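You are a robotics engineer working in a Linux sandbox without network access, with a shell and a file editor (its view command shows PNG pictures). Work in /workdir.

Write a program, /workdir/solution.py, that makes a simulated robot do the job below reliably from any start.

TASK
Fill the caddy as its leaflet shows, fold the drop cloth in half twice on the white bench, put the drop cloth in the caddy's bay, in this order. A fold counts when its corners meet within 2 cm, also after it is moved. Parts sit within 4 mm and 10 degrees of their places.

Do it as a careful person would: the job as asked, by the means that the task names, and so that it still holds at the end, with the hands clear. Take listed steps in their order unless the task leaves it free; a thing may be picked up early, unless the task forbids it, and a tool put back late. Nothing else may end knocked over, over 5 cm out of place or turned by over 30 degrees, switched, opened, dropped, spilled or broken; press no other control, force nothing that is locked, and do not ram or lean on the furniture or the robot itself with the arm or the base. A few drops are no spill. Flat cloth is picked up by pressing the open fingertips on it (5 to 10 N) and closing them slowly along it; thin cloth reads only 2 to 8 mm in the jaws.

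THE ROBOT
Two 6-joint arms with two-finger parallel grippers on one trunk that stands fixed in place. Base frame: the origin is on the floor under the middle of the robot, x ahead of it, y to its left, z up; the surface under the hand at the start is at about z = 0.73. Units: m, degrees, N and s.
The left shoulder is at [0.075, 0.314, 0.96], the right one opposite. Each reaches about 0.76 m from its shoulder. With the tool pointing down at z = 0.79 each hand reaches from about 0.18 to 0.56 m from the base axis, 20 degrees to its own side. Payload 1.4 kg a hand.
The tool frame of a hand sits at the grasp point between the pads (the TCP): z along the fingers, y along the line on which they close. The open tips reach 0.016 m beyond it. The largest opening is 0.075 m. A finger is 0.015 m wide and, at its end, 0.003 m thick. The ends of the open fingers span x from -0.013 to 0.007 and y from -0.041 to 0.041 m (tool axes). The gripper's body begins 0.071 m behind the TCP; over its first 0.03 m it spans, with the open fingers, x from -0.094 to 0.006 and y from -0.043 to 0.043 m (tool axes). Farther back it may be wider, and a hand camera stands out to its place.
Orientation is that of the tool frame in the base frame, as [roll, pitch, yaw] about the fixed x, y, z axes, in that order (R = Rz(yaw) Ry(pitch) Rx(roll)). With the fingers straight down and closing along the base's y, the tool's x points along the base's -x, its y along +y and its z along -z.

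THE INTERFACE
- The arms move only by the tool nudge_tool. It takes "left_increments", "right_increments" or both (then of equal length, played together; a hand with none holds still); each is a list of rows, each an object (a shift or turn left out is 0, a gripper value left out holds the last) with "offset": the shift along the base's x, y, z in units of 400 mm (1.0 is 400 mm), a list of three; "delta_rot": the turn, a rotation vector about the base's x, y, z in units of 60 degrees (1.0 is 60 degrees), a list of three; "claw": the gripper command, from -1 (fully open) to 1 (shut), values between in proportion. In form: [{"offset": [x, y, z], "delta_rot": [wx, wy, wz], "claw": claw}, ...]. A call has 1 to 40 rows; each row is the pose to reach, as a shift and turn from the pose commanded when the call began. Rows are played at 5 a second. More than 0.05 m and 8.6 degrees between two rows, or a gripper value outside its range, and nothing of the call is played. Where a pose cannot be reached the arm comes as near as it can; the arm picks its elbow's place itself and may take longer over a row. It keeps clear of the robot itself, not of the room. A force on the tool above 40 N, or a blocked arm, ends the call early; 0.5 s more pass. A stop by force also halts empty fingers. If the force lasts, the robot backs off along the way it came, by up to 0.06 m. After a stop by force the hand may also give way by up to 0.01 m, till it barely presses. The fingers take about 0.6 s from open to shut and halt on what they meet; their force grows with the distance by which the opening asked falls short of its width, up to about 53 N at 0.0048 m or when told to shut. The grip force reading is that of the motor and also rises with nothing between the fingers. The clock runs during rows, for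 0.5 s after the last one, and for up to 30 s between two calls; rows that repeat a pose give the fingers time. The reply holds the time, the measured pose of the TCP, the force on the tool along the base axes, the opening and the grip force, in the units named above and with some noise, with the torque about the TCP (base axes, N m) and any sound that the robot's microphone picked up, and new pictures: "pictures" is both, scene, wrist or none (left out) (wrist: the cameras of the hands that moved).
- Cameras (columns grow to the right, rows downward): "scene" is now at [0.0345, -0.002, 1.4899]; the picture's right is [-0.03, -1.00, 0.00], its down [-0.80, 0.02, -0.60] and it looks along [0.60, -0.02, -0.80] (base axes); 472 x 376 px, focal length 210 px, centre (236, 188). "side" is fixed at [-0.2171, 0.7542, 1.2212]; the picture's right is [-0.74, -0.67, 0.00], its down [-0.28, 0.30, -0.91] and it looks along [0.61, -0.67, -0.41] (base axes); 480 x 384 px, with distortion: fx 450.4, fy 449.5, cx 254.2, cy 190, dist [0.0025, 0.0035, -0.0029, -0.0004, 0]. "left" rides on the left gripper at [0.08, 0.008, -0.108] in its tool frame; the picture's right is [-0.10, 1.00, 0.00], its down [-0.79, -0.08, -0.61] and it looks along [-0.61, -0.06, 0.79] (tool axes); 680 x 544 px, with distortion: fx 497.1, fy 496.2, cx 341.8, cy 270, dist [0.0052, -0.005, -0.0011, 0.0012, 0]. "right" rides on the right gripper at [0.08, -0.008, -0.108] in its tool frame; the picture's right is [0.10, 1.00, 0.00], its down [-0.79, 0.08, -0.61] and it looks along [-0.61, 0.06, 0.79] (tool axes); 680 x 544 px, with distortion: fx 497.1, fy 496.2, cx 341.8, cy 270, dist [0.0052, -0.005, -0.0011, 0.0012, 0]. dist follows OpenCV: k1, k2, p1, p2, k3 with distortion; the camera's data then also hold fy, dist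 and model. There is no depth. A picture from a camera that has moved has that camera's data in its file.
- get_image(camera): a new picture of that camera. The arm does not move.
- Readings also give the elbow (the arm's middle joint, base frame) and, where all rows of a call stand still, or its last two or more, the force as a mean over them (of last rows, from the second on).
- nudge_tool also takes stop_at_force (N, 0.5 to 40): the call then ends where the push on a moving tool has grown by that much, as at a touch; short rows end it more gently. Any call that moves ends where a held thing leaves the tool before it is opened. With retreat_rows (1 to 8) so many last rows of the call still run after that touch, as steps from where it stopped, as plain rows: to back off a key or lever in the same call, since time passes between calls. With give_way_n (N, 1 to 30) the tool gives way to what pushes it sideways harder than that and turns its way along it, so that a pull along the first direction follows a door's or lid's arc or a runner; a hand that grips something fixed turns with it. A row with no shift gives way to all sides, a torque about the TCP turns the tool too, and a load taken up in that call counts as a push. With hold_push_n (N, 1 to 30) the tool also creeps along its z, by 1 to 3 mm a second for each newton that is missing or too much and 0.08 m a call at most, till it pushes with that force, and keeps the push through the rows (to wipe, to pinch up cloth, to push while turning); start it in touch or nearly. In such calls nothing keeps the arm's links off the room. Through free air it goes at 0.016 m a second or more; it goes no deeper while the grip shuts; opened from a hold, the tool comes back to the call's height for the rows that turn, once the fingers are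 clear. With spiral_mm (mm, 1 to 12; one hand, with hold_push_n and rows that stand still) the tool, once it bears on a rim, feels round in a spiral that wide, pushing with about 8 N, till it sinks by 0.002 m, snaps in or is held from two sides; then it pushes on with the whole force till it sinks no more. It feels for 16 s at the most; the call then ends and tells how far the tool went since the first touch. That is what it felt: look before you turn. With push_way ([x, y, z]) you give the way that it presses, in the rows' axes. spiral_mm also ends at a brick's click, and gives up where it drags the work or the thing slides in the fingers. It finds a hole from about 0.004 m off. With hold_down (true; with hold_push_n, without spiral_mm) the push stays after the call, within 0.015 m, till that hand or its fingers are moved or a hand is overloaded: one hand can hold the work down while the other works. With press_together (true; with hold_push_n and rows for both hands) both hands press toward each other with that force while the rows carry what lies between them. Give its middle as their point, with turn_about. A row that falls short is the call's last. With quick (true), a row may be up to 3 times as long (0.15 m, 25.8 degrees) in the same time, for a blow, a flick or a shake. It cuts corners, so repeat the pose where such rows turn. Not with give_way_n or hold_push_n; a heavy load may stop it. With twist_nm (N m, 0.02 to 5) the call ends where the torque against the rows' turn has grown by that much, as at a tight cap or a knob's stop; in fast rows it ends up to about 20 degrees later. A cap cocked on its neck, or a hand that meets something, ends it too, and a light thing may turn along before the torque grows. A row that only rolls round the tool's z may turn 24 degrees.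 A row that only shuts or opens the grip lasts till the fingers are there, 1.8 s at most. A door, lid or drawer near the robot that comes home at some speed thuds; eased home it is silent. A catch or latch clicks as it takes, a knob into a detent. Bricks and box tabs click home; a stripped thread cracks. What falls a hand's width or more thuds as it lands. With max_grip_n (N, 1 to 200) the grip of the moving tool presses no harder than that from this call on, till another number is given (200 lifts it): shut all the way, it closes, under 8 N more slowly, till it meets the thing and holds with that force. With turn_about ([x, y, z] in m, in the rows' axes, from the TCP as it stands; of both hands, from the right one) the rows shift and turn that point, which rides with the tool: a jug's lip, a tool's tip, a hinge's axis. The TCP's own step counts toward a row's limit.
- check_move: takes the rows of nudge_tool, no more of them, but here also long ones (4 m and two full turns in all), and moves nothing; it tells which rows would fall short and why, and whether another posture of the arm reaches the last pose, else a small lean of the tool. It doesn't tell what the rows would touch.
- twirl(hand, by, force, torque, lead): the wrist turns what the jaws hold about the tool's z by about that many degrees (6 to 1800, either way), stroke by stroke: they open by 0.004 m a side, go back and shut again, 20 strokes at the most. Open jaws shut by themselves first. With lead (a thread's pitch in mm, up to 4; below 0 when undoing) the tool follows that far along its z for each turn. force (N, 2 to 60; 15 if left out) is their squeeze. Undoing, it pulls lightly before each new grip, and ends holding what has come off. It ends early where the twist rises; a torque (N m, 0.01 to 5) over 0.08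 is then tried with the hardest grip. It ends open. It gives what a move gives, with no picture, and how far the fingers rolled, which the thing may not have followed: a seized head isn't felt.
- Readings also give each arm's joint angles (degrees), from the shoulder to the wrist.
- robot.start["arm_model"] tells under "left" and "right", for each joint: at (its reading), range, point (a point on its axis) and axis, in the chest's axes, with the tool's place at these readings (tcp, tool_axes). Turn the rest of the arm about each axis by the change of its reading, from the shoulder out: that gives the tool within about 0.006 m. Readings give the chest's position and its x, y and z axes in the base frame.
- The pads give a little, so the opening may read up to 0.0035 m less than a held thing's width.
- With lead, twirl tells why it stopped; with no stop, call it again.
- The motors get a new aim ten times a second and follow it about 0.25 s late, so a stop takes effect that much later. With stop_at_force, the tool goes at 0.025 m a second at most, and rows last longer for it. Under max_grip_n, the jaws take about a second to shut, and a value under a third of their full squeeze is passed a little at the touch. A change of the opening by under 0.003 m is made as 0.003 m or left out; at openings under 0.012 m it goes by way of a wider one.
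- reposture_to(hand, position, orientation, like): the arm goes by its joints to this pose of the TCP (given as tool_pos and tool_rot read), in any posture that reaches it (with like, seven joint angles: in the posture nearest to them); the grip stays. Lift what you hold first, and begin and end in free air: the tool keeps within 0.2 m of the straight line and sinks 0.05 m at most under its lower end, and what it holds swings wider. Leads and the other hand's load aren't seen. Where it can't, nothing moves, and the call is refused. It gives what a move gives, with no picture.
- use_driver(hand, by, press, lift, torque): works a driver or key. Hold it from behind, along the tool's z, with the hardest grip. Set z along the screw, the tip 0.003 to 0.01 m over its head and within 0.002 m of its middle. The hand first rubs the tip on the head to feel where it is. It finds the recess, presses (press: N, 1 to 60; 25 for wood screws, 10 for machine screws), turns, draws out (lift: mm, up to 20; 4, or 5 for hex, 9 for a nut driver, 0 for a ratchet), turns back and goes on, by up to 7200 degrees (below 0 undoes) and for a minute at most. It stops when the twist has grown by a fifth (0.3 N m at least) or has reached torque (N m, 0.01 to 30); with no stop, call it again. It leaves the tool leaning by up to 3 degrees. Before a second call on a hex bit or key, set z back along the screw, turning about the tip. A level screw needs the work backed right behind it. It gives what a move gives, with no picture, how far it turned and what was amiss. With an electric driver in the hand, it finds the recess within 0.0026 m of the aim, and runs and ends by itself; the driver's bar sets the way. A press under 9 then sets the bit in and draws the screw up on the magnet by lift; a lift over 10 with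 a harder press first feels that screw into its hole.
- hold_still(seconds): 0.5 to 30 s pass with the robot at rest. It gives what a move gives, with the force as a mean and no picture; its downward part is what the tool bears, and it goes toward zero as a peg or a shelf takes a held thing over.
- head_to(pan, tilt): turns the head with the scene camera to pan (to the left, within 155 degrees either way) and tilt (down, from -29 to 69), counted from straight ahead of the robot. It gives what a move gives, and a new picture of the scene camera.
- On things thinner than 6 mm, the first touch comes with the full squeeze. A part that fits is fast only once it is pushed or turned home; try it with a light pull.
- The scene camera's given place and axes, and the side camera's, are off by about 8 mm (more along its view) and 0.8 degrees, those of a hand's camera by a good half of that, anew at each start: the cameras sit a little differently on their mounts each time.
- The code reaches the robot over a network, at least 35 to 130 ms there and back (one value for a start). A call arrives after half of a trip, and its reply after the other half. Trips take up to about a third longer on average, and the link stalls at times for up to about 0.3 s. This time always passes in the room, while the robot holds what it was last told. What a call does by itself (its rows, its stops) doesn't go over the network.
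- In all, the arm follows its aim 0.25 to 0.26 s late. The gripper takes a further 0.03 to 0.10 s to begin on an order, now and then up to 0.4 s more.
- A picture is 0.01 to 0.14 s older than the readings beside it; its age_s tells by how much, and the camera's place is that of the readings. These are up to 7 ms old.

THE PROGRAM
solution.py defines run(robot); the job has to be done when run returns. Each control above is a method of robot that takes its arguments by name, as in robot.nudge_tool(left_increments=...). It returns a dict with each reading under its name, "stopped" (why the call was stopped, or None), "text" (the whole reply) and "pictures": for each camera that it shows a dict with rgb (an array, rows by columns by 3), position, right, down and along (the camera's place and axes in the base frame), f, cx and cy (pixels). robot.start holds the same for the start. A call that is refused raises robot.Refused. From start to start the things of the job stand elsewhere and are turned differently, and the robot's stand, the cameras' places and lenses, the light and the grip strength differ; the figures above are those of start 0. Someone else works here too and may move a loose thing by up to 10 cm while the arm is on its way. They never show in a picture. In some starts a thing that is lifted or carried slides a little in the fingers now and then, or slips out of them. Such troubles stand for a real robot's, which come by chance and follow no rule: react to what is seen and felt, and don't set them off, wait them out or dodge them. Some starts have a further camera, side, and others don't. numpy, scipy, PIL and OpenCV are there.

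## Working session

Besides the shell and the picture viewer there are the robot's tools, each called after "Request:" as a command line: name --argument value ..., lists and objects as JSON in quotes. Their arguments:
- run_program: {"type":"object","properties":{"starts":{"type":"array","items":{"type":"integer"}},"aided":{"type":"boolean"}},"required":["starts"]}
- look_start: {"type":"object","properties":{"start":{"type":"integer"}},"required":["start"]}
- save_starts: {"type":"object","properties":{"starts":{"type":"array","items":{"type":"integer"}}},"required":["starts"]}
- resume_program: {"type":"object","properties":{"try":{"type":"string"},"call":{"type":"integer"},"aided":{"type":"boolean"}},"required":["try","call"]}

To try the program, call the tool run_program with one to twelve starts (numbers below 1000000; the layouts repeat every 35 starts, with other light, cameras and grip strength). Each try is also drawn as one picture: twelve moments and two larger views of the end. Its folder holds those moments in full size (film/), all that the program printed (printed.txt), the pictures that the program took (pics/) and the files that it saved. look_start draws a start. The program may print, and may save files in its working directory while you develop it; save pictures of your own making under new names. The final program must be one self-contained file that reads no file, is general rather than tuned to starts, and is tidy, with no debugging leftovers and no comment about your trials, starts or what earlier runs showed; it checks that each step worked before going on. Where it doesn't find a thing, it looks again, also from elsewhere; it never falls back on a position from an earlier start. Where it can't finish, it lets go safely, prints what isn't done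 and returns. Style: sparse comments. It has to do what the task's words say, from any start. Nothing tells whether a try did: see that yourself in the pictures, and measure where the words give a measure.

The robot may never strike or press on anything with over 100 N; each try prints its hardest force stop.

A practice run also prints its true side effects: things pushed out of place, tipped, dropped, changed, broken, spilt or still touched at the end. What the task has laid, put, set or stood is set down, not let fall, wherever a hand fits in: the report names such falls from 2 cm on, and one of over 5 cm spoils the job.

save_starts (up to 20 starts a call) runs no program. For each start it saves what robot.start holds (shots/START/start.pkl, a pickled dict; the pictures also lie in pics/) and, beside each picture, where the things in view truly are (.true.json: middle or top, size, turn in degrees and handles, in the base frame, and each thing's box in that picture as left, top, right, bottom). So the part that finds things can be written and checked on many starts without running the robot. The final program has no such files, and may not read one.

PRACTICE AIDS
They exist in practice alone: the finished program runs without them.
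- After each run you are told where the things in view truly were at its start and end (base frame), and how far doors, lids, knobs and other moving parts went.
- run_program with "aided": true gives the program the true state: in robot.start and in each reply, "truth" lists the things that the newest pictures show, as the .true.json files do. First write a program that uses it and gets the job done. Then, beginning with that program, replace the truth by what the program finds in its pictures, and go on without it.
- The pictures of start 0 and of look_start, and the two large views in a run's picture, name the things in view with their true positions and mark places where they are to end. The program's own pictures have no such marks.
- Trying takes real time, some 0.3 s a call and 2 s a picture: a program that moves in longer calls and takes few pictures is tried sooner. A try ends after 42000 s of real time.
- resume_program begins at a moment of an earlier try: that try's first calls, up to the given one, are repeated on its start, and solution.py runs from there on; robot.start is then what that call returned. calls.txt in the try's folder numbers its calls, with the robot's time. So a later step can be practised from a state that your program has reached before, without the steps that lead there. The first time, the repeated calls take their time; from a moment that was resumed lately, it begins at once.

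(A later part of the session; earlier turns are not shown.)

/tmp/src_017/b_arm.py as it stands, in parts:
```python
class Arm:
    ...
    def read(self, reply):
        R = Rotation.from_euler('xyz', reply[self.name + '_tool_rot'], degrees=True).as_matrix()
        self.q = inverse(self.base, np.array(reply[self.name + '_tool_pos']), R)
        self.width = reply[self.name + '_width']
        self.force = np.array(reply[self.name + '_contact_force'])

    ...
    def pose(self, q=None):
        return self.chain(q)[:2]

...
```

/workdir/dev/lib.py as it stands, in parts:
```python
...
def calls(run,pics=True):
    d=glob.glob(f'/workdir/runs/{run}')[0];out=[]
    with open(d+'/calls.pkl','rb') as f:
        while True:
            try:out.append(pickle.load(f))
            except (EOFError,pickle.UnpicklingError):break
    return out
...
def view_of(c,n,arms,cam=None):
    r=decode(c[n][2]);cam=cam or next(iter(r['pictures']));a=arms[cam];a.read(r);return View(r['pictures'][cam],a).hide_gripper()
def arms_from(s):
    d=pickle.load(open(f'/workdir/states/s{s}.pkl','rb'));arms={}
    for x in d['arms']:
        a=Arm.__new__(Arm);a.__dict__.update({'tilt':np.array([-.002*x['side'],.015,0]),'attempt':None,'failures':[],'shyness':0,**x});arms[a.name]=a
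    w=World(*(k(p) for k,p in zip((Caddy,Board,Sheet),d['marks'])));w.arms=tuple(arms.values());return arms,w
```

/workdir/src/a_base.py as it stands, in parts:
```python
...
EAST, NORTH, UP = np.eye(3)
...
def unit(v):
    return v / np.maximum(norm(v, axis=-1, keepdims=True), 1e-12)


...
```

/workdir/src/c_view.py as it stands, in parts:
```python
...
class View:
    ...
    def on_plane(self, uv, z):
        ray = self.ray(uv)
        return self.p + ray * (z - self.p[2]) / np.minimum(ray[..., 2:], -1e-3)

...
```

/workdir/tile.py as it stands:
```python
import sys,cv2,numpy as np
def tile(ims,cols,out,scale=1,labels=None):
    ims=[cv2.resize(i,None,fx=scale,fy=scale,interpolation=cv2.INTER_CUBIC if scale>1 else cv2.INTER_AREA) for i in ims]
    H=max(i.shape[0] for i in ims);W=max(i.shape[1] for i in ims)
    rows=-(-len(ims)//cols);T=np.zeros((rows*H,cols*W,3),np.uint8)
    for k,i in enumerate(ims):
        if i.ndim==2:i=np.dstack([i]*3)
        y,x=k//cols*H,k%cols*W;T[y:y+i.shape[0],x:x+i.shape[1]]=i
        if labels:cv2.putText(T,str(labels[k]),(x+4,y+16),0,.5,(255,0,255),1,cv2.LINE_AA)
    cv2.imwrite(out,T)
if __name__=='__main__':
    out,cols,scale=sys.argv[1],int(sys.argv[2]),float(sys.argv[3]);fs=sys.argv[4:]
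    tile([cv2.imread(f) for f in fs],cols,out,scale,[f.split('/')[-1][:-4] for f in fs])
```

View /tmp/s.png

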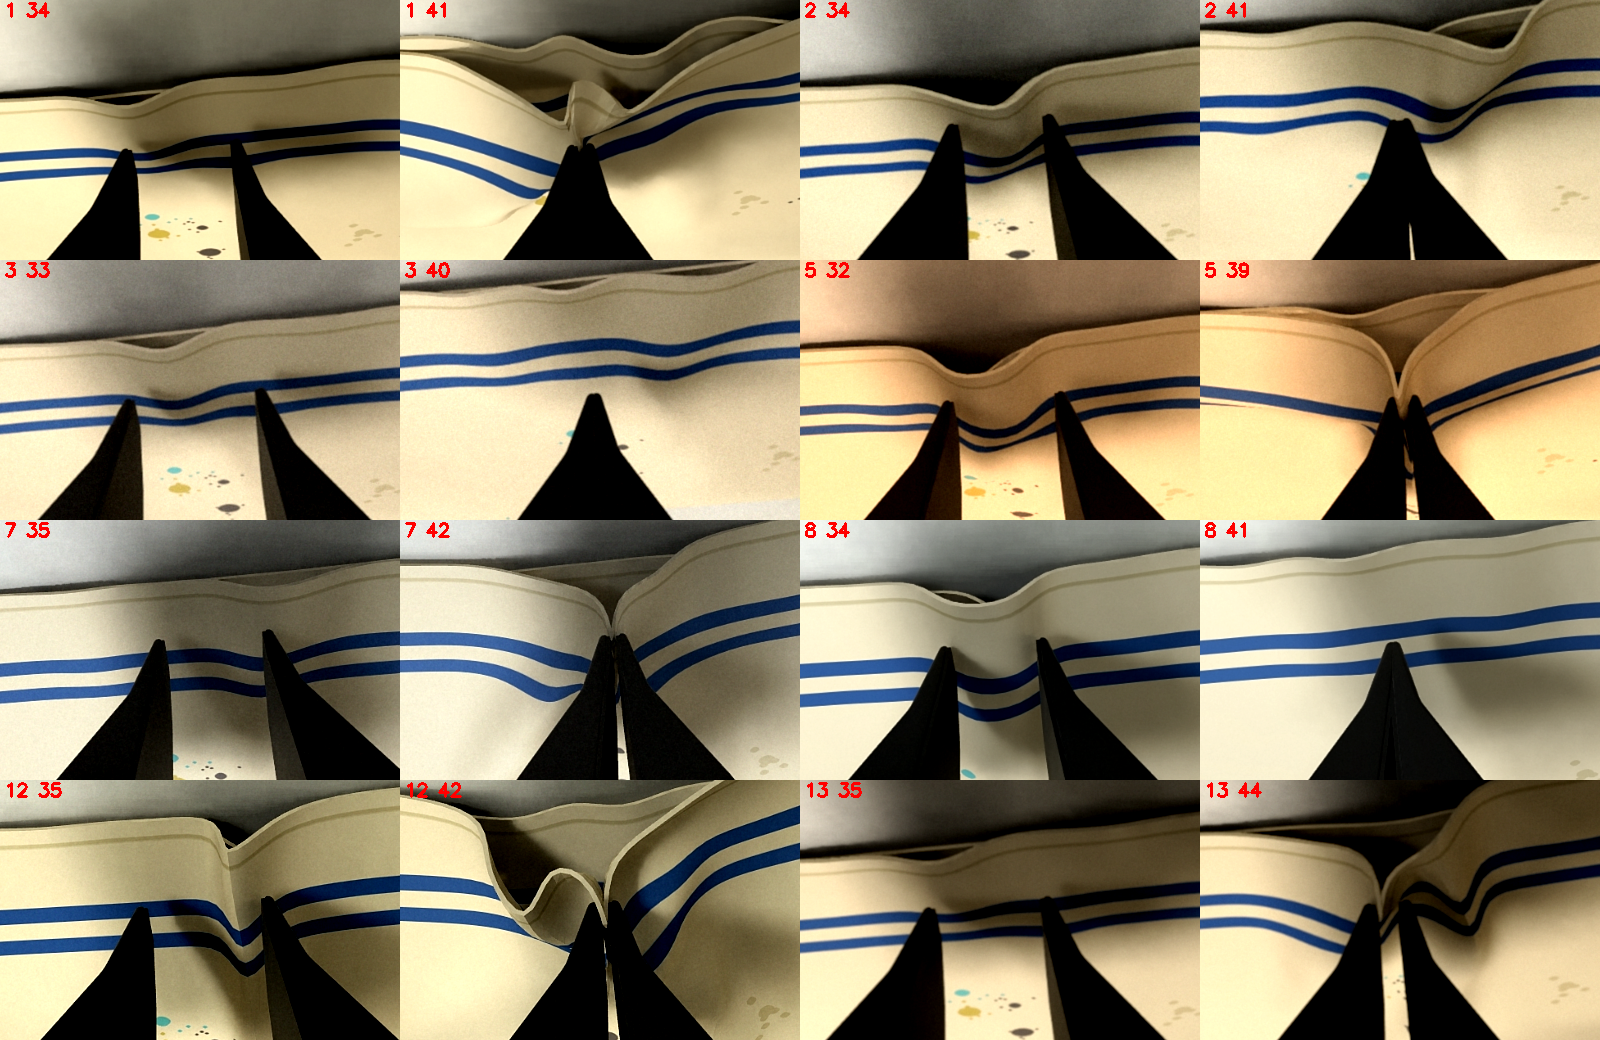

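```bash
cd /workdir
cat dev/lib.py | head -70; cat src/c_view.py | sed -n 1,110p
```

```text
import sys,glob,pickle,json,os,time
sys.path[:0]=['/workdir']
from tile import tile
for _f in sorted(glob.glob('/workdir/src/*.py')): exec(compile(open(_f).read(),_f,'exec'))
np.set_printoptions(precision=4,suppress=True,linewidth=170)
def bgr(a): return np.ascontiguousarray(np.clip(a,0,255).astype(np.uint8)[...,::-1])
def shot(s): return pickle.load(open(f'/workdir/shots/{s}/start.pkl','rb'))
def truth(s): return json.load(open(f'/workdir/shots/{s%35}/pics/000_scene.true.json'))['things']
def dots(v,uv,col=(255,0,255),r=1,k=1):
    for u in np.reshape(uv,(-1,2)):
        if np.abs(u).max()<5000: cv2.circle(v,(int(((u[0]+.5)*k-.5)*16),int(((u[1]+.5)*k-.5)*16)),int(16*r),col,-1,cv2.LINE_AA,4)
def rect(view,o,ex,ey,nx,ny):
    i,j=np.meshgrid(np.arange(nx),np.arange(ny))
    v,s=view.sample(view.project(np.asarray(o)+i[...,None]*np.asarray(ex)+j[...,None]*np.asarray(ey)));return v,s
def calls(run,pics=True):
    d=glob.glob(f'/workdir/runs/{run}')[0];out=[]
    with open(d+'/calls.pkl','rb') as f:
        while True:
            try:out.append(pickle.load(f))
            except (EOFError,pickle.UnpicklingError):break
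    return out
def decode(r):
    r=dict(r)
    if r.get('pictures'):r['pictures']={c:{**p,'rgb':cv2.imdecode(p['rgb'],1)} for c,p in r['pictures'].items()}
    return r
class EndOfLog(BaseException):pass
class Replay:
    class Refused(Exception):pass
    def __init__(s,run):s.c=calls(run);s.start=decode(s.c[0][2]);s.n=0;s.truth={};s._truth(s.start)
    def _truth(s,r):
        t=r.get('truth') or []
        if isinstance(t,dict):t=t.get('things',[])
        if t:s.fresh=t
        for x in t:s.truth[x['name']]=x
    def __getattr__(s,name):
        if name.startswith('_'):raise AttributeError(name)
        def call(**k):
            s.n+=1
            if s.n>=len(s.c) or s.c[s.n][0]!=name:raise EndOfLog(f'{s.n} wanted {name}')
            s._truth(s.c[s.n][2]);return decode(s.c[s.n][2])
        return call
def log(*a):print(*a)
def true_marks(s):
    T={t['name']:t for t in truth(s)};oc=np.array(T['drop cloth']['own_corners']);c=T['paint caddy'];b=T['brown project board']
    return Caddy([*c['centre'][:2],radians(c['yaw'])]),Board([*b['centre'][:2],radians(b['yaw'])]),Sheet([*oc.mean(0)[:2],bearing(oc[3]+oc[2]-oc[0]-oc[1])])
def gauge(world,s):
    "p,R taking true coordinates to the program's"
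    A=np.array([m.frame[0] for m in true_marks(s)[:2]]);B=np.array([world.caddy.frame[0],world.board.frame[0]])
    R=about(UP,bearing(B[1]-B[0])-bearing(A[1]-A[0]));return B[1]-R@A[1],R
def surveyed(run):
    w=Worker(Replay(run));w.world=w.overview();views=w.survey();return w,views
def saved(s):
    "world, views, true parts of a stored survey"
    d=pickle.load(open(f'/workdir/v/sv{s}.pkl','rb'));views=[]
    for e in d['views']:
        v=View.__new__(View);v.__dict__.update(e);v.image=v.image.astype(np.float32);v.blurs={};v.name=v.arm;views.append(v)
    p,R=d['gauge'];T={}
    for t in d['truth']:
        if 'pot' in t['name']:T[t['name'].split()[0]]=(R@np.array(t['centre'])+p,t['tilt'],t['yaw'])
    return World(*(k(p) for k,p in zip((Caddy,Board,Sheet),d['marks']))),views,T
def crop_part(P,f,size=200,what=None):
    v=P.view;uv=v.project(f.middle);r=(f.length*.55+.012)*497/norm(v.p-f.middle);M=np.array([[2*r/size,0,uv[0]-r],[0,2*r/size,uv[1]-r]])
    src=bgr(v.image) if what is None else bgr(np.repeat(what[...,None],3,2)*255)
    im=cv2.warpAffine(src,M,(size,size),flags=cv2.WARP_INVERSE_MAP|cv2.INTER_CUBIC)
    pts,_,fa=(POT if f.is_pot else BRUSH).contour(f.foot[None],f.axis[None],v.p);dots(im,(v.project(pts[0][fa[0]])-uv+r)*size/2/r,r=.8);return im
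def arms_of(run):
    d=pickle.load(open(glob.glob(f'/workdir/runs/{run}')[0]+'/state.pkl','rb'));arms={}
    for s in d['arms']:
        a=Arm.__new__(Arm);a.__dict__.update({'tilt':np.array([-.002*s['side'],.015,0]),'attempt':None,'failures':[],'shyness':0,**s});arms[a.name]=a
    w=World(*(k(p) for k,p in zip((Caddy,Board,Sheet),d['marks'])));w.arms=tuple(arms.values());return arms,w


# ------------------------------------------------------------------ vision

# Outline of a finger in the hand camera's view: x, y beyond the pad's face, z (tool axes).
FINGER = np.array([[6.6, 23.6, -52], [6.6, 7.55, -13.6], [6.5, 2.7, 14.3], [5.9, 0, 13.7],
                   [-4.4, 0, 13.7], [-17, 0, -0.4], [-56.6, 2.7, -43.9]]) / 1000


def finger_outlines(width):
    return [(FINGER + [0, width / 2, 0]) * [1, side, 1] for side in (1, -1)]


class Edges:
    """Contour samples: points, tangents, and the colour step from left to right of each (zero for any step)."""

    def __init__(self, points, tangents, step):
        self.points = np.reshape(points, (-1, 3))
        self.tangents = np.broadcast_to(tangents, self.points.shape)
        self.steps = np.broadcast_to(np.asarray(step, float), self.points.shape)

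    @staticmethod
    def join(parts):
        return Edges(*(np.vstack([getattr(e, name) for e in parts]) for name in ('points', 'tangents', 'steps')))

    @staticmethod
    def line(a, b, count, step):
        a, b = np.array(a, float), np.array(b, float)
        return Edges(a + np.outer((np.arange(count) + 1) / (count + 1), b - a), unit(b - a), step)

    @staticmethod
    def circle(centre, radius, count, step):
        a = np.arange(count) * 2 * pi / count
        return Edges(centre + radius * level(a), level(a + pi / 2), step)

    def moved(self, p, R):
        return Edges(self.points @ R.T + p, self.tangents @ R.T, self.steps)

    def __getitem__(self, index):
        return Edges(self.points[index], self.tangents[index], self.steps[index])


class View:
    """An undistorted picture with the pose of its camera."""

    def __init__(self, picture, arm=None, q=None):
        self.focal = np.array([picture['f'], picture.get('fy', picture['f'])])
        self.centre = np.array([picture['cx'], picture['cy']], float)
        lens = np.vstack([np.c_[np.diag(self.focal), self.centre], [0, 0, 1]])
        rgb = cv2.undistort(np.asarray(picture['rgb']), lens, np.array(picture.get('dist', np.zeros(5)), float))[:440]
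        self.image = cv2.GaussianBlur(rgb.astype(np.float32), (0, 0), 0.7)
        self.hidden = np.ones(rgb.shape[:2], np.uint8)
        self.hidden[4:-4, 4:-4] = 0
        self.p, self.R = np.array(picture['position'], float), camera_axes(picture)
        self.arm, self.blurs = arm, {}
        if arm:
            self.q, self.width, self.play = arm.q if q is None else q, arm.width, np.zeros(6)
            self.place()

    def tool(self):
        return self.arm.pose(self.q + self.play)

    def place(self):
        p, R = self.tool()
        self.p, self.R = p + R @ self.arm.eye[0], R @ self.arm.eye[1]

    def hide_gripper(self):
        p, R = self.tool()
        self.hidden[430:] = 1
        for outline in finger_outlines(self.width):
            uv = self.project(np.vstack([outline, outline[0] - [0.04, 0, 0]]) @ R.T + p)
            polygon = [uv.round().astype(np.int32)]
            cv2.fillPoly(self.hidden, polygon, 1)
            cv2.polylines(self.hidden, polygon, True, 1, 7)
        return self

    def without(self, parts):
        """The same view with these parts masked."""
        view = copy(self)
        view.hidden = self.hidden.copy()
        for part in parts:
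            ring = (part.radius + 0.001) * level(np.arange(16) * pi / 8) @ frame_along(part.axis, unit(part.axis + NORTH + 0.3)).T
            points = np.vstack([ring + part.along(s) for s in (part.sunk, part.length)])
            if ((points - self.p) @ self.R[:, 2]).min() > 0.02:
                cv2.fillConvexPoly(view.hidden, cv2.convexHull(self.project(points).round().astype(np.int32)), 1)
        return view

    def project(self, points):
        c = (points - self.p) @ self.R
        return c[..., :2] / np.maximum(c[..., 2:], 1e-3) * self.focal + self.centre

    def ray(self, uv):
        xy = (np.asarray(uv) - self.centre) / self.focal
        return np.concatenate([xy, np.ones_like(xy[..., :1])], -1) @ self.R.T

    def on_plane(self, uv, z):
        ray = self.ray(uv)
        return self.p + ray * (z - self.p[2]) / np.minimum(ray[..., 2:], -1e-3)

    def sample(self, uv, image=None):
        """Picture values at pixel positions, and whether these can be seen."""
        at = np.clip(uv, -9, 9999).astype(np.float32).reshape(-1, uv.shape[-2], 2)
        values = cv2.remap(self.image if image is None else image, at, None, cv2.INTER_LINEAR)
        seen = cv2.remap(self.hidden, at, None, cv2.INTER_NEAREST, borderValue=1) == 0
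        return values.reshape(uv.shape[:-1] + values.shape[2:]), seen.reshape(uv.shape[:-1])

    def normals(self, edges):
        uv = self.project(edges.points)
        along = unit(self.project(edges.points + 1e-4 * edges.tangents) - uv)
        return uv, along[:, ::-1] * [-1, 1]
```

```bash
cd /workdir; sed -n 70,100p dev/lib.py; cat > /tmp/m.py <<'E'
exec(open('/workdir/dev/lib.py').read())
import re
P={8:(33,[(292.2,188.3),(347.6,196.7)],(17,15),-4),12:(32,[(321.4,213.6),(385.7,219.1)],(20,20),4),15:(32,[(282.9,203.9),(340.8,217.9),(334.9,215.8)],(16,16),0),19:(32,[(287.1,207.3),(334.9,213.6)],(22,19),-4),2:(34,[(285,200),(337.9,191.2),(384.4,205.6),(382.3,201)],(15,17),4)}
for s,(i,uv,draw,err) in P.items():
    C=calls(f'027_start{s}');arms,world=arms_from(f'/workdir/states/s{s}.pkl');v=view_of(arms,C[i][2],'left');a=arms['left'];p,R=a.pose();tip=p+R@[.001,0,.0145]
    side=unit(R[:,1]*[1,1,0]);way=np.cross(side,UP)
    for z in (.746,.750): print(s,z,((v.on_plane(np.array(uv),z)-tip)@np.c_[way,side]*1000).round(1).tolist(),'err',err,draw)
E
python /tmp/m.py
```

```text
    w=World(*(k(p) for k,p in zip((Caddy,Board,Sheet),d['marks'])));w.arms=tuple(arms.values());return arms,w
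def view_of(c,n,arms,cam=None):
    r=decode(c[n][2]);cam=cam or next(iter(r['pictures']));a=arms[cam];a.read(r);return View(r['pictures'][cam],a).hide_gripper()
def arms_from(s):
    d=pickle.load(open(f'/workdir/states/s{s}.pkl','rb'));arms={}
    for x in d['arms']:
        a=Arm.__new__(Arm);a.__dict__.update({'tilt':np.array([-.002*x['side'],.015,0]),'attempt':None,'failures':[],'shyness':0,**x});arms[a.name]=a
    w=World(*(k(p) for k,p in zip((Caddy,Board,Sheet),d['marks'])));w.arms=tuple(arms.values());return arms,wTraceback (most recent call last):
  File "/tmp/m.py", line 5, in <module>
    C=calls(f'027_start{s}');arms,world=arms_from(f'/workdir/states/s{s}.pkl');v=view_of(arms,C[i][2],'left');a=arms['left'];p,R=a.pose();tip=p+R@[.001,0,.0145]
                                        ~~~~~~~~~^^^^^^^^^^^^^^^^^^^^^^^^^^^^^
  File "<string>", line 74, in arms_from
FileNotFoundError: [Errno 2] No such file or directory: '/workdir/states/s/workdir/states/s8.pkl.pkl'
```

```bash
cd /workdir; sed -i "s#arms_from(f'/workdir/states/s{s}.pkl');v=view_of(arms,C\[i\]\[2\],'left')#arms_from(s);v=view_of(C,i,arms,'left')#" /tmp/m.py; python /tmp/m.py
```

```text
8 0.746 [[-15.8, -9.3], [-11.4, 4.5]] err -4 (17, 15)
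8 0.75 [[-19.1, -8.5], [-14.9, 4.7]] err -4 (17, 15)
12 0.746 [[-3.4, -6.1], [1.8, 11.2]] err 4 (20, 20)
12 0.75 [[-9.3, -5.5], [-4.3, 10.9]] err 4 (20, 20)
15 0.746 [[-16.9, -10.7], [-10.2, 3.4], [-11.2, 1.9]] err 0 (16, 16)
15 0.75 [[-20.4, -9.9], [-14.1, 3.6], [-15.0, 2.2]] err 0 (16, 16)
19 0.746 [[-14.8, -11.2], [-11.0, 1.7]] err -4 (22, 19)
19 0.75 [[-18.5, -10.3], [-14.8, 2.1]] err -4 (22, 19)
2 0.746 [[-18.0, -12.9], [-19.4, 0.6], [-11.1, 11.9], [-13.2, 11.4]] err 4 (15, 17)
2 0.75 [[-23.5, -11.8], [-24.9, 0.9], [-17.0, 11.6], [-19.1, 11.1]] err 4 (15, 17)
```

```bash
cd /workdir; for s in 1 2 3 5 7 8 12 13 15 16; do grep -h -E ">> B |pressed off|nipped left" runs/025_start$s/log.txt | tr -d '\n' | sed 's/   >> pressed off/\n/g; s/   >>//g' | grep "left" | sed "s/^/s$s/"; done; echo; for s in 1 2 3 5 7 8 12 13 15 16; do grep -h ">>" runs/024_start$s/log.txt | grep -v FOLD1 | head -2 | tr -d '\n' | sed "s/^/s$s/" | cut -c1-230; echo; done
```

```text
s1 [1,0,2] slope 0 lean 25 nipped left w 0.0048 z 6 stops 0 B (0.042, 12, False, 0.012) top [20,17] bottom [19,17] now [[-7,-1],[-1,0]]
s1 [1,0,2] slope 0 lean 25 nipped left w 0.0048 z 5 stops 1 B (0.042, 12, False, 0.012) top [16,20] bottom [15,20] now [[-7,-1],[-1,0]]
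s2 [1,1,1] slope 0 lean 25 nipped left w 0.0022 z 6 stops 0 B (0.046, 12, True, 0.012) top [23,17] bottom [2,4] now [[-16,-19],[-12,16]]
s2 [-3,1,1] slope 0 lean 25 nipped left w 0.0031 z 7 stops 0 B (0.046, 12, True, 0.012) top [21,14] bottom [21,14] now [[-15,-16],[-12,16]]
s3 [-1,0,1] slope 0 lean 25 nipped left w 0.0029 z 5 stops 1 B (0.046, 9, False, 0.014) top [23,18] bottom [21,17] now [[-6,0],[-4,4]]
s5 [0,0,1] slope 0 lean 25 nipped left w 0.0033 z 5 stops 0 B (0.043, 15, True, 0.011) top [21,16] bottom [17,16] now [[-8,-1],[-4,0]]
s7 [3,0,1] slope 0 lean 26 nipped left w 0.0061 z 8 stops 0 B (0.044, 9, True, 0.015) top [17,19] bottom [17,19] now [[-7,-1],[-3,0]]
s8 [1,0,2] slope 0 lean 25 nipped left w 0.003 z 6 stops 0 B (0.042, 12, False, 0.012) top [15,22] bottom [14,22] now [[-6,0],[-2,1]]
s12 [-1,1,1] slope 0 lean 25 nipped left w 0.0028 z 8 stops 0 B (0.046, 12, True, 0.012) top [22,41] bottom [22,25] now [[-7,3],[-7,17]]
s12 [2,0,1] slope 0 lean 25 nipped left w 0.0022 z 6 stops 0 B (0.046, 12, True, 0.012) top [17,20] bottom [18,24] now [[-7,3],[-4,11]]
s13 [0,0,0] slope 0 lean 25 nipped left w 0.0027 z 4 stops 0 B (0.046, 9, False, 0.014) top [21,19] bottom [19,19] now [[-6,-1],[-2,1]]
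s15 [-3,-1,0] slope 0 lean 24 nipped left w 0.0023 z 7 stops 0 B (0.043, 15, True, 0.011) top [24,14] bottom [16,13] now [[-8,-6],[-4,2]]
s15 [-1,1,0] slope 0 lean 25 nipped left w 0.0023 z 6 stops 1 B (0.043, 15, True, 0.011) top [14,17] bottom [12,17] now [[-9,-7],[-4,2]]
s16 [1,0,0] slope 0 lean 25 nipped left w 0.0032 z 5 stops 0 B (0.044, 9, True, 0.015) top [18,20] bottom [16,16] now [[-7,1],[-4,7]]

s1   >> TRIAL 0 F 4 o 30 lean 26 inset 9 w 1.6 top [18,19] bottom [0,5] x [-18,-13,-6,-3]   >> TRIAL 1 F 4 o 42 lean 26 inset 9 w 2.6 top [30,11] bottom [18,13] x [-9,-8,-11,-11]

s2   >> TRIAL 0 F 9 o 42 lean 26 inset 16 w 4.2 top [18,18] bottom [13,21] x [-10,-14,-18,-9]   >> TRIAL 1 F 15 o 30 lean 26 inset 9 w 1.7 top [25,-3] bottom [9,-3] x [-7,1,1,-2]

s3   >> TRIAL 0 F 22 o 30 lean 24 inset 16 w 7.8 top [13,34] bottom [7,6] x [-11,-21,-6,-5]   >> TRIAL 1 F 22 o 42 lean 25 inset 16 w 2.3 top [16,7] bottom [17,13] x [-9,-9,-11,-13]

s5   >> TRIAL 0 F 4 o 42 lean 4 inset 16 w 2.6 top [21,18] bottom [20,5] x [-17,-15,-9,-16]   >> TRIAL 1 F 9 o 30 lean 3 inset 9 w 0.0 top [2,0] bottom [2,0] x [-1,0,0,-2]

s7   >> TRIAL 0 F 15 o 30 lean 4 inset 16 w 1.6 top [17,18] bottom [14,17] x [-15,-15,-17,-13]   >> TRIAL 1 F 15 o 42 lean 3 inset 16 w 2.2 top [25,26] bottom [17,0] x [-5,-10,-2,-2]

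s8   >> TRIAL 0 F 22 o 42 lean 3 inset 9 w 2.3 top [21,22] bottom [18,18] x [-17,-17,-16,-16]   >> TRIAL 1 F 4 o 30 lean 26 inset 9 w 1.8 top [25,-3] bottom [6,-1] x [-10,0,0,1]

s12   >> TRIAL 0 F 9 o 30 lean 26 inset 16 w 2.0 top [20,18] bottom [5,4] x [-12,-12,-3,-3]   >> TRIAL 1 F 9 o 42 lean 26 inset 16 w 3.4 top [21,12] bottom [16,18] x [-4,-12,-14,-7]

s13   >> TRIAL 0 F 15 o 42 lean 25 inset 9 w 6.5 top [18,19] bottom [17,19] x [-12,-11,-11,-11]   >> TRIAL 1 F 22 o 30 lean 26 inset 16 w 2.0 top [30,3] bottom [5,2] x [-11,-3,-3,-6]

s15   >> TRIAL 0 F 4 o 42 lean 4 inset 16 w 3.0 top [22,20] bottom [20,17] x [-17,-15,-16,-16]   >> TRIAL 1 F 9 o 30 lean 3 inset 16 w 7.2 top [28,-2] bottom [6,-3] x [-9,0,1,-4]

s16   >> TRIAL 0 F 15 o 30 lean 3 inset 9 w 0.8 top [4,7] bottom [2,6] x [-5,-4,-4,-2]   >> TRIAL 1 F 15 o 42 lean 3 inset 16 w 2.2 top [32,11] bottom [23,10] x [-17,-8,-8,-12]
```

```bash
cd /workdir
sed -n 110,193p src/c_view.py; cat src/d_marks.py
```

```text
        return uv, along[:, ::-1] * [-1, 1]

    def match(self, edges, reach):
        """The strongest fitting colour step near each sample: pixel, normal, found, visible."""
        uv, normal = self.normals(edges)
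        s = np.arange(-reach - 1.5, reach + 1.6, 0.5)
        colours, seen = self.sample(uv[:, None] + normal[:, None] * s[:, None])
        change = (colours[:, 4:] - colours[:, :-4]) * (seen[:, 4:] & seen[:, :-4])[..., None]
        size = norm(edges.steps, axis=1)[:, None]
        slope = np.where(size > 0, np.einsum('nsc,nc->ns', change, unit(edges.steps)), norm(change, axis=2))
        s, size = s[2:-2], np.where(size > 0, size, 50)
        peaks = (slope[:, 1:-1] >= slope[:, :-2]) & (slope[:, 1:-1] > slope[:, 2:])
        merit = np.minimum(slope, 0.3 * size) * (1 - 0.5 * (s / s[-1]) ** 2) + 0.05 * slope
        k = 1 + (merit[:, 1:-1] * peaks).argmax(1)
        i = np.arange(len(k))
        a, b, c = slope[i, k - 1], slope[i, k], slope[i, k + 1]
        offset = s[k] + 0.25 * np.clip((a - c) / np.minimum(a - 2 * b + c, -1e-6), -2, 2)
        visible = seen[:, seen.shape[1] // 2]
        found = visible & peaks[i, k - 1] & (b > np.maximum(0.1 * size[:, 0], 2.5)) & seen[i, k] & seen[i, k + 4]
        return uv + normal * offset[:, None], normal, found, visible

    def misfit(self, points, pixels, normal):
        """Distances from matched edges in pixels, and their gradients by the points."""
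        c = (points - self.p) @ self.R
        scaled = normal * self.focal / c[:, 2:]
        gradient = np.c_[scaled, -(scaled * c[:, :2]).sum(1) / c[:, 2]] @ self.R.T
        return ((self.project(points) - pixels) * normal).sum(1), gradient

    def contrast(self, uv, normal, steps, gap):
        """How well each colour step shows between two points gap pixels to either side; 0 where hidden."""
        if gap not in self.blurs:
            self.blurs[gap] = cv2.GaussianBlur(self.image, (0, 0), gap / 2).round().astype(np.uint8)
        (a, left), (b, right) = (self.sample(uv + side * gap * normal, self.blurs[gap]) for side in (-1, 1))
        weights = (steps / (0.5 * (steps ** 2).sum(-1, keepdims=True))).astype(np.float32)
        return np.clip(np.einsum('...c,...c', b - a.astype(np.float32), weights), -0.5, 1) * (left & right)

    def support(self, edges, shifts, gap):
        """How many samples of the contour show when it is shifted in space."""
        return self.contrast(self.project(edges.points + shifts[:, None]), self.normals(edges)[1], edges.steps, gap).sum(1)


def grid(reach, step):
    """Level offsets on a square grid."""
    x = np.arange(-int(reach / step), int(reach / step) + 1) * step
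    return np.stack([*np.meshgrid(x, x), np.zeros((len(x), len(x)))], -1).reshape(-1, 3)


def twist_jacobian(points, gradient, centre):
    """Derivatives by a turn about centre and by a shift of the points."""
    return np.c_[np.cross(points - centre, gradient), gradient]


def robust_step(residual, jacobian, scale, state, spread):
    """One Gauss-Newton step with Cauchy weights and a Gaussian prior round zero."""
    weight = 1 / (1 + (residual / scale) ** 2) / (2 * scale) ** 2
    normal = jacobian.T @ (jacobian * weight[:, None]) + np.diag(1 / spread ** 2)
    return -np.linalg.solve(normal, jacobian.T @ (weight * residual) + state / spread ** 2)


def fit_camera(view, edges, reaches, turn_spread, shift_spread):
    """Move the camera till the edges fit. Gives the numbers of fitting and of visible samples."""
    state, spread = np.zeros(6), np.repeat([turn_spread, shift_spread], 3)
    for reach in reaches:
        pixels, normal, found, visible = view.match(edges, reach)
        for _ in range(3):
            residual, gradient = view.misfit(edges.points[found], pixels[found], normal[found])
            step = robust_step(residual, -twist_jacobian(edges.points[found], gradient, view.p), reach / 4, state, spread)
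            state += step
            view.R, view.p = turn(step[:3]) @ view.R, view.p + step[3:]
    return (np.abs(residual) < 1).sum(), visible.sum()


def calibrate_eye(arm, pictures):
    """Find the hand camera's mount from the outline of the open fingers."""
    view = View(pictures[0])
    view.image = np.sort([View(picture).image for picture in pictures], 0)[-2]
    view.p, view.R = arm.eye
    parts = []
    for side, outline in zip((1, -1), finger_outlines(arm.width)):
        parts += [Edges.line(a, b, count, [50 * side] * 3) for a, b, count in zip(outline, outline[1:], (14, 8, 3, 4, 8, 12))]
    fitting, visible = fit_camera(view, Edges.join(parts), (30, 20, 12, 8, 5, 3, 2, 2), 0.007, 0.005)
    if fitting > 0.6 * visible:
        arm.eye = view.p, view.R
    return fitting > 0.6 * visible


# --------------------------------------------------- caddy, board and cloth

PAINTS = {'red': (170, 40, 35), 'yellow': (215, 170, 40), 'green': (45, 115, 55),
          'blue': (45, 65, 135), 'white': (225, 220, 200), 'black': (45, 42, 38)}
WHITE, WOOD, BROWN, SHADE, CREAM, STRIPE = np.array(
    [(195, 190, 175), (205, 170, 100), (135, 97, 55), (70, 52, 28), (225, 210, 165), (85, 115, 145)], float)


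def box_outline(eye, low, high, step, spacing=0.012):
    """Level edges of the outline of a box, as seen from eye."""
    corners = np.array([[low[0], low[1]], [high[0], low[1]], [high[0], high[1]], [low[0], high[1]]])
    parts = []
    for a, b in zip(corners, np.roll(corners, -1, 0)):
        z = low[2] if (eye[:2] - a) @ [b[1] - a[1], a[0] - b[0]] > 0 else high[2]
        parts.append(Edges.line([*a, z], [*b, z], int(norm(b - a) / spacing), step))
    return parts


class Landmark:
    """Something of known shape that lies flat on the bench at x, y and yaw."""

    def __init__(self, place):
        self.place = np.array(place, float)
        self.prior = self.place.copy()

    @property
    def frame(self):
        return at_height(self.place, BENCH), about(UP, self.place[2])

    def world(self, local):
        p, R = self.frame
        return np.asarray(local) @ R.T + p

    def local(self, points):
        p, R = self.frame
        return (points - p) @ R

    def edges(self, view):
        return self.shape(self.local(view.p)).moved(*self.frame)


class Caddy(Landmark):
    TOP, RIM, FLOOR = 0.024, 0.036, 0.006
    HOLES = {colour: (-0.075 + 0.052 * (i % 3), -0.107 - 0.052 * (i // 3), 0.024) for i, colour in enumerate(PAINTS)}
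    HOLES.update({i: (0.083, -0.095 - 0.038 * i, 0.024) for i in range(3)})

    def holes(self):
        return Edges.join([Edges.circle(hole, 0.01935, 48, WOOD - PAINTS[name]) if name in PAINTS else
                           Edges.circle(hole, 0.007, 24, WOOD - SHADE) for name, hole in self.HOLES.items()])

    def rims(self, eye):
        """The upper edges of the block and of the bay's walls."""
        loops = [[(x, y, z) for x, y in ((-w, b), (-w, a), (w, a), (w, b), (-w, b))] for w, a, b, z in
                 ((0.104, -0.188, -0.078, self.TOP), (0.105, -0.078, 0.188, self.RIM), (0.1, -0.073, 0.183, self.RIM))]
        loops[0] = loops[0][:5 if eye[1] < -0.078 else 4]
        return Edges.join([Edges.line(a, b, int(norm(np.subtract(a, b)) / 0.006), 0) for loop in loops for a, b in zip(loop, loop[1:])])

    def shape(self, eye):
        parts = [Edges.circle(hole, 0.01935, 20, WOOD - PAINTS[name]) if name in PAINTS else
                 Edges.circle(hole, 0.007, 8, WOOD - SHADE) for name, hole in self.HOLES.items()]
        block = box_outline(eye, (-0.104, -0.188, 0), (0.104, -0.078, self.TOP), WHITE - 0.85 * WOOD)
        bay = box_outline(eye, (-0.105, -0.078, 0), (0.105, 0.188, self.RIM), WHITE - 0.85 * WOOD)
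        return Edges.join(parts + block[:2] + block[3:] + bay[1:])


class Board(Landmark):
    TOP, BLOCKS = 0.012, (-0.052, 0, 0.052)

    def shape(self, eye):
        parts = box_outline(eye, (-0.075, -0.145, 0), (0.075, 0.145, self.TOP), WHITE - BROWN, 0.01)
        for x in self.BLOCKS:
            parts += box_outline(eye, (x - 0.015, 0.0905, 0.03), (x + 0.015, 0.1205, 0.03), (-30, -28, -20), 0.009)
        return Edges.join(parts)


class Sheet(Landmark):
    """The cloth while it lies open."""
    HALF = np.array([0.1995, 0.1472])

    def shape(self, eye):
        x, y = self.HALF
        far = eye[2] > 0.6
        parts = box_outline(eye, (-x, -y, 0.001), (x, y, 0.001), (-20, 0, 20), 0.03 if far else 0.015)
        stripes = [(0.0276, 0.048)] if far else [(0.0276, 0.034), (0.0416, 0.048)]
        step = (60, 35, -10) if far else CREAM - STRIPE
        for outer, inner in stripes:
            for low, high in ((x - inner, x - outer), (outer - x, inner - x)):
                sides = box_outline(eye, (low, -y, 0.0015), (high, y, 0.0015), step, 0.01 if far else 0.024)
                ends = [Edges([(low + high) / 2, end * y, 0.0015], -end * EAST, step) for end in (-1, 1)]
                parts += sides + ends * 3
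        return Edges.join(parts)


def sweep(mark, views, reach, step, yaws, gap):
    """For each yaw the best score and place on a grid round the landmark, best first."""
    shifts, places = grid(reach, step), []
    for yaw in yaws:
        trial = type(mark)(mark.place + [0, 0, yaw])
        score = sum(view.support(trial.edges(view), shifts, gap) for view in views)
        places.append((score.max(), type(mark)(trial.place + shifts[score.argmax()])))
    return sorted(places, key=lambda found: -found[0])


def find_landmark(guess, view, yaws):
    """Search the head camera's picture. Gives the landmark and the share of its outline that fits."""
    rough = sweep(guess, [view], 0.21, 0.01, yaws, 2.5)[:6]
    score, mark = max((sweep(mark, [view], 0.015, 0.003, radians(np.arange(-4, 5)), 1.5)[0] for _, mark in rough),
                      key=lambda found: found[0])
    return mark, score / len(mark.edges(view).points)


def adjust(sightings, arms, landmarks, scale):
    """Fit the arms' calibrations and the landmarks' places to all matched edges together."""
    views = list({id(s[0]): s[0] for s in sightings}.values())
    blocks = [(arm, name, spread) for arm in arms for name, spread in
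              (('offsets', radians([3] * 6)), ('shift', [0.012] * 3), ('tilt', [0.004, 0.004, 0.0001]))]
    blocks += [(mark, 'place', [0.015, 0.015, 0.03]) for mark in landmarks]
    blocks += [(view, 'play', radians([0.15] * 6)) for view in views]
    spread = np.concatenate([block[2] for block in blocks])
    ends = np.cumsum([len(block[2]) for block in blocks])
    at = {(id(owner), name): slice(end - len(size), end) for (owner, name, size), end in zip(blocks, ends)}
    for _ in range(3):
        residuals, jacobians = [], []
        for view, mark, local, pixels, normal in sightings:
            points = mark.world(local)
            residual, gradient = view.misfit(points, pixels, normal)
            _, _, origins, axes = view.arm.chain(view.q + view.play)
            by_joint = np.stack([-np.cross(points - o, gradient) @ a for o, a in zip(origins, axes)], 1)
            J = np.zeros((len(points), len(spread)))
            J[:, at[id(view.arm), 'offsets']] = J[:, at[id(view), 'play']] = by_joint
            J[:, at[id(view.arm), 'shift']] = -gradient
            J[:, at[id(view.arm), 'tilt']] = -np.cross(points - origins[1], gradient)
            J[:, at[id(mark), 'place']] = twist_jacobian(points, gradient, mark.frame[0])[:, [3, 4, 2]]
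            residuals.append(residual)
            jacobians.append(J)
        state = np.concatenate([getattr(owner, name) - (owner.prior if name == 'place' else 0) for owner, name, _ in blocks])
        step = robust_step(np.concatenate(residuals), np.vstack(jacobians), scale, state, spread)
        for owner, name, _ in blocks:
            setattr(owner, name, getattr(owner, name) + step[at[id(owner), name]])
        for view in views:
            view.place()


def lock_on(view, marks, reach):
    """Turn the camera to where the landmarks are in its picture. Gives the number of fitting samples."""
    view.place()
    edges, p, R = Edges.join([mark.edges(view) for mark in marks]), view.p, view.R
    shifts, results = grid(reach, 5)[:, :2], []
    for roll in (0, -0.05, 0.05) if reach > 40 else (0,):
        view.p, view.R = p, R @ about(UP, roll)
        uv, normal = view.normals(edges)
        shift = shifts[view.contrast(uv + shifts[:, None], normal, edges.steps, 6).sum(1).argmax()] / view.focal
        view.R = view.R @ turn([shift[1], -shift[0], 0])
        results.append((*fit_camera(view, edges, (12, 8, 5, 3, 2), 0.015, 0.006), view.p, view.R))
    fitting, visible, view.p, view.R = max(results, key=lambda result: result[0])
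    return fitting if fitting > max(0.45 * visible, 30) else 0


def calibrate_arm(arm, views, mark):
    """Lock on from several seed pictures; keep the calibration that explains the most. Gives that number."""
    def restore(offsets, shift, tilt, place, plays):
        arm.offsets, arm.shift, arm.tilt, mark.place = offsets, shift, tilt, place
        for view, view.play in zip(views, plays):
            view.place()

    def state():
        return arm.offsets, arm.shift, arm.tilt, mark.place, [view.play for view in views]

    blank, results = state(), [(0, state())]
    strength = {view: lock_on(view, [mark], 90) for view in views}
    order = sorted(views, key=lambda view: -strength[view])
    for seed in order[:4]:
        restore(*blank)
        sightings = []
        for view in [seed] + [view for view in order if view is not seed]:
            if lock_on(view, [mark], 35 if sightings else 90):
                sightings += sight(view, [mark])
                adjust(sightings, [arm], [mark], 1.0)
                restore(*state())
        for reach in (5, 3) if sightings else ():
            adjust([s for view in views for s in sight(view, [mark], reach)] or sightings, [arm], [mark], reach / 4)
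        results.append((sum(len(s[2]) for view in views for s in sight(view, [mark], 1.5)), state()))
    count, best = max(results, key=lambda result: result[0])
    restore(*best)
    return count


def sight(view, marks, reach=2):
    sightings = []
    for mark in marks:
        edges = mark.edges(view)
        pixels, normal, found, _ = view.match(edges, reach)
        found &= norm(edges.points - view.p, axis=1) < 0.6
        if found.sum() > 10:
            sightings.append((view, mark, mark.local(edges.points[found]), pixels[found], normal[found]))
    return sightings
```

```bash
cd /workdir; for s in 1 3 5 7 8 13 16; do echo s$s; grep -h -E ">> (FOLD2|K |flap|astride|HELD|BENCH|BAY|bay cost|in bay)|GAPS SITE|nipped right" runs/025_start$s/log.txt | cut -c4-150; done
```

```text
s1
>> nipped right w 0.0019 z 5 stops 0
GAPS SITE [ 0.34  -0.015] -15 ground 0.00 C 0.62 M 0.07
>> FOLD2 17 [[11,2,-2],[-5,0,4],[-6,-1,2],[1,-1,-2]] z 1
>> K [[9,11,1],[11,-5,7],[12,-6,5],[12,1,1]] left tip [21,133,13] w 0.0038
>> flap (np.float64(55.0), 0.004, 0.016, 0.02, 42) L 136 20 [[2,0,9],[-4,-17,16],[-5,-19,13],[0,-9,7]]
>> astride [[2,0,9],[-4,-17,16],[-5,-19,13],[0,-9,7]] tip [27,-1,16]
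>> HELD 11 w 0.0042 [[22,5,-9],[20,-3,-16],[23,1,-15],[24,3,-10]]
>> BENCH got 47 16 [[0,2,-9],[2,1,7],[-1,-2,5],[-1,-2,-3]] z 8
>> bay cost [0.42, 0.56, 4.1, 0.99]
>> BAY got 33 12 [[6,1,4],[-2,-4,-3],[-3,-1,-2],[-1,4,1]] z 7
>> in bay [[-52,-66,14],[-60,-71,7],[-62,-67,8],[-59,-63,11]]
s3
>> nipped right w 0.0026 z 3 stops 1
GAPS SITE [0.34 0.  ] -15 ground 0.00 C 0.62 M 0.00
>> FOLD2 26 [[15,5,-2],[-3,1,3],[-10,-3,2],[-2,-3,-2]] z 1
>> K [[-3,18,1],[2,0,6],[6,-7,5],[6,1,1]] left tip [22,136,16] w 0.0026
>> flap (np.float64(55.0), 0.014, 0.02, 0.022, 48) L 137 26 [[-4,-2,18],[-7,-24,26],[-7,-27,20],[-3,-19,15]]
>> astride [[-5,-3,18],[-6,-24,26],[-6,-27,21],[-3,-19,16]] tip [30,-2,22]
>> HELD 19 w 0.0044 [[24,12,-23],[24,-5,-28],[29,-7,-24],[29,8,-17]]
>> BENCH got 45 16 [[-2,3,-6],[7,3,6],[-1,-4,5],[-4,-2,-6]] z 25
>> bay cost [0.76, 2.52, 0.84, 0.8]
>> BAY got 17 20 [[3,5,4],[1,-11,-3],[-5,-2,-3],[0,8,2]] z 7
>> in bay [[-69,-95,14],[-71,-110,7],[-77,-102,7],[-72,-91,12]]
s5
>> nipped right w 0.0023 z 5 stops 0
GAPS SITE [ 0.355 -0.03 ] -15 ground 0.00 C 0.62 M 0.00
>> FOLD2 13 [[6,3,-3],[-5,2,3],[-4,-2,1],[4,-2,-1]] z 1
>> K [[1,10,1],[1,-1,7],[5,0,5],[5,8,3]] left tip [12,137,15] w 0.003
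>> flap (np.float64(45.0), 0.012, 0.018, 0.02, 48) L 136 14 [[4,4,8],[0,-4,16],[-2,-9,10],[4,-2,8]]
>> astride [[4,4,8],[0,-4,16],[-2,-9,10],[4,-2,8]] tip [36,-1,23]
>> HELD 22 w 0.0046 [[31,18,-12],[29,-2,-23],[34,3,-20],[33,7,-11]]
>> BENCH got 45 24 [[-1,2,-11],[7,3,12],[-3,-2,4],[-3,-2,-6]] z 8
>> bay cost [1.27, 1.85, 1.42, 2.03]
>> BAY got 19 41 [[17,-11,14],[-9,-6,-13],[-9,7,-12],[1,11,11]] z 7
>> in bay [[-52,-93,34],[-78,-88,7],[-78,-75,8],[-67,-71,31]]
s7
>> nipped right w 0.0029 z 11 stops 0
GAPS SITE [0.34 0.  ] -15 ground 0.00 C 0.79 M 0.00
>> FOLD2 16 [[11,-1,-2],[-2,7,2],[-5,0,1],[-4,-6,-2]] z 1
>> K [[22,8,1],[14,-5,5],[20,-8,4],[26,-8,1]] left tip [28,129,14] w 0.0035
>> flap (np.float64(55.0), 0.004, 0.016, 0.02, 42) L 135 15 [[-2,-6,5],[-11,-14,15],[-10,-17,9],[-4,-19,4]]
>> astride [[-2,-9,11],[-9,-20,23],[-9,-21,15],[-3,-20,8]] tip [34,1,21]
>> HELD 23 w 0.0048 [[28,14,-16],[27,-5,-29],[32,-8,-22],[33,-5,-13]]
>> BENCH got 47 21 [[0,-1,-9],[4,5,11],[-2,-1,4],[-2,-3,-5]] z 12
>> bay cost [0.68, 1.05, 3.11, 1.15]
>> BAY got 28 21 [[5,5,5],[-1,-13,-3],[-3,-1,-2],[-1,8,0]] z 7
>> in bay [[-66,-77,15],[-72,-94,7],[-75,-82,8],[-72,-73,10]]
s8
>> nipped right w 0.0018 z 5 stops 0
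GAPS SITE [ 0.34 -0.09] -7 ground 0.00 C 0.96 M 0.00
>> FOLD2 20 [[13,2,-2],[-4,-1,3],[-6,-2,0],[-3,1,-2]] z 1
>> K [[-6,18,1],[-3,1,6],[-2,-2,3],[-5,2,1]] left tip [20,133,16] w 0.003
>> flap (np.float64(45.0), 0.004, 0.014, 0.018, 42) L 133 23 [[6,11,4],[2,-5,14],[-2,-10,8],[-1,-3,6]]
>> astride [[6,11,4],[2,-5,13],[-2,-10,8],[-1,-3,6]] tip [36,0,19]
>> HELD 21 w 0.0046 [[29,11,-7],[25,-6,-18],[32,-7,-18],[34,-1,-16]]
>> BENCH got 47 18 [[3,-2,-9],[5,1,8],[-4,-1,2],[-4,2,0]] z 5
>> bay cost [0.81, 1.15, 0.74, 1.05]
>> BAY got 22 14 [[3,-3,-3],[7,4,3],[-5,-3,0],[-5,1,-1]] z 7
>> in bay [[71,-68,7],[67,-75,13],[78,-68,10],[78,-72,9]]
s13
>> nipped right w 0.0018 z 13 stops 0
GAPS SITE [0.34  0.045] -7 ground 0.00 C 1.00 M 0.00
>> FOLD2 25 [[16,2,-2],[-2,2,2],[-9,1,1],[-5,-4,-1]] z 1
>> K [[7,21,1],[7,3,5],[8,-4,4],[13,-1,2]] left tip [18,135,12] w 0.0027
>> flap (np.float64(45.0), 0.012, 0.018, 0.02, 48) L 134 27 [[8,6,14],[-1,-13,29],[-6,-16,22],[1,-14,14]]
>> astride [[8,6,14],[-1,-12,29],[-7,-16,21],[1,-14,14]] tip [29,0,17]
>> HELD 19 w 0.0045 [[14,4,-13],[9,1,-28],[20,2,-26],[21,3,-14]]
>> BENCH got 45 19 [[-1,-4,-7],[8,7,3],[-2,1,6],[-5,-5,-3]] z 25
>> bay cost [1.7, 1.21, 1.53, 2.25]
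>> BAY got 28 15 [[2,-3,-3],[4,6,3],[-1,3,1],[-5,-6,-1]] z 7
>> in bay [[-53,98,7],[-51,107,13],[-56,105,11],[-59,95,9]]
s16
>> nipped right w 0.0011 z 1 stops 0
GAPS SITE [ 0.34 -0.12] -7 ground 0.00 C 0.96 M 0.00
>> FOLD2 25 [[9,11,-1],[-9,-4,2],[-11,-3,-3],[11,-5,1]] z 1
>> K [[-35,-41,3],[-20,-59,6],[-21,-61,1],[-19,-40,5]] left tip [14,-23,131] w 0.0031
```

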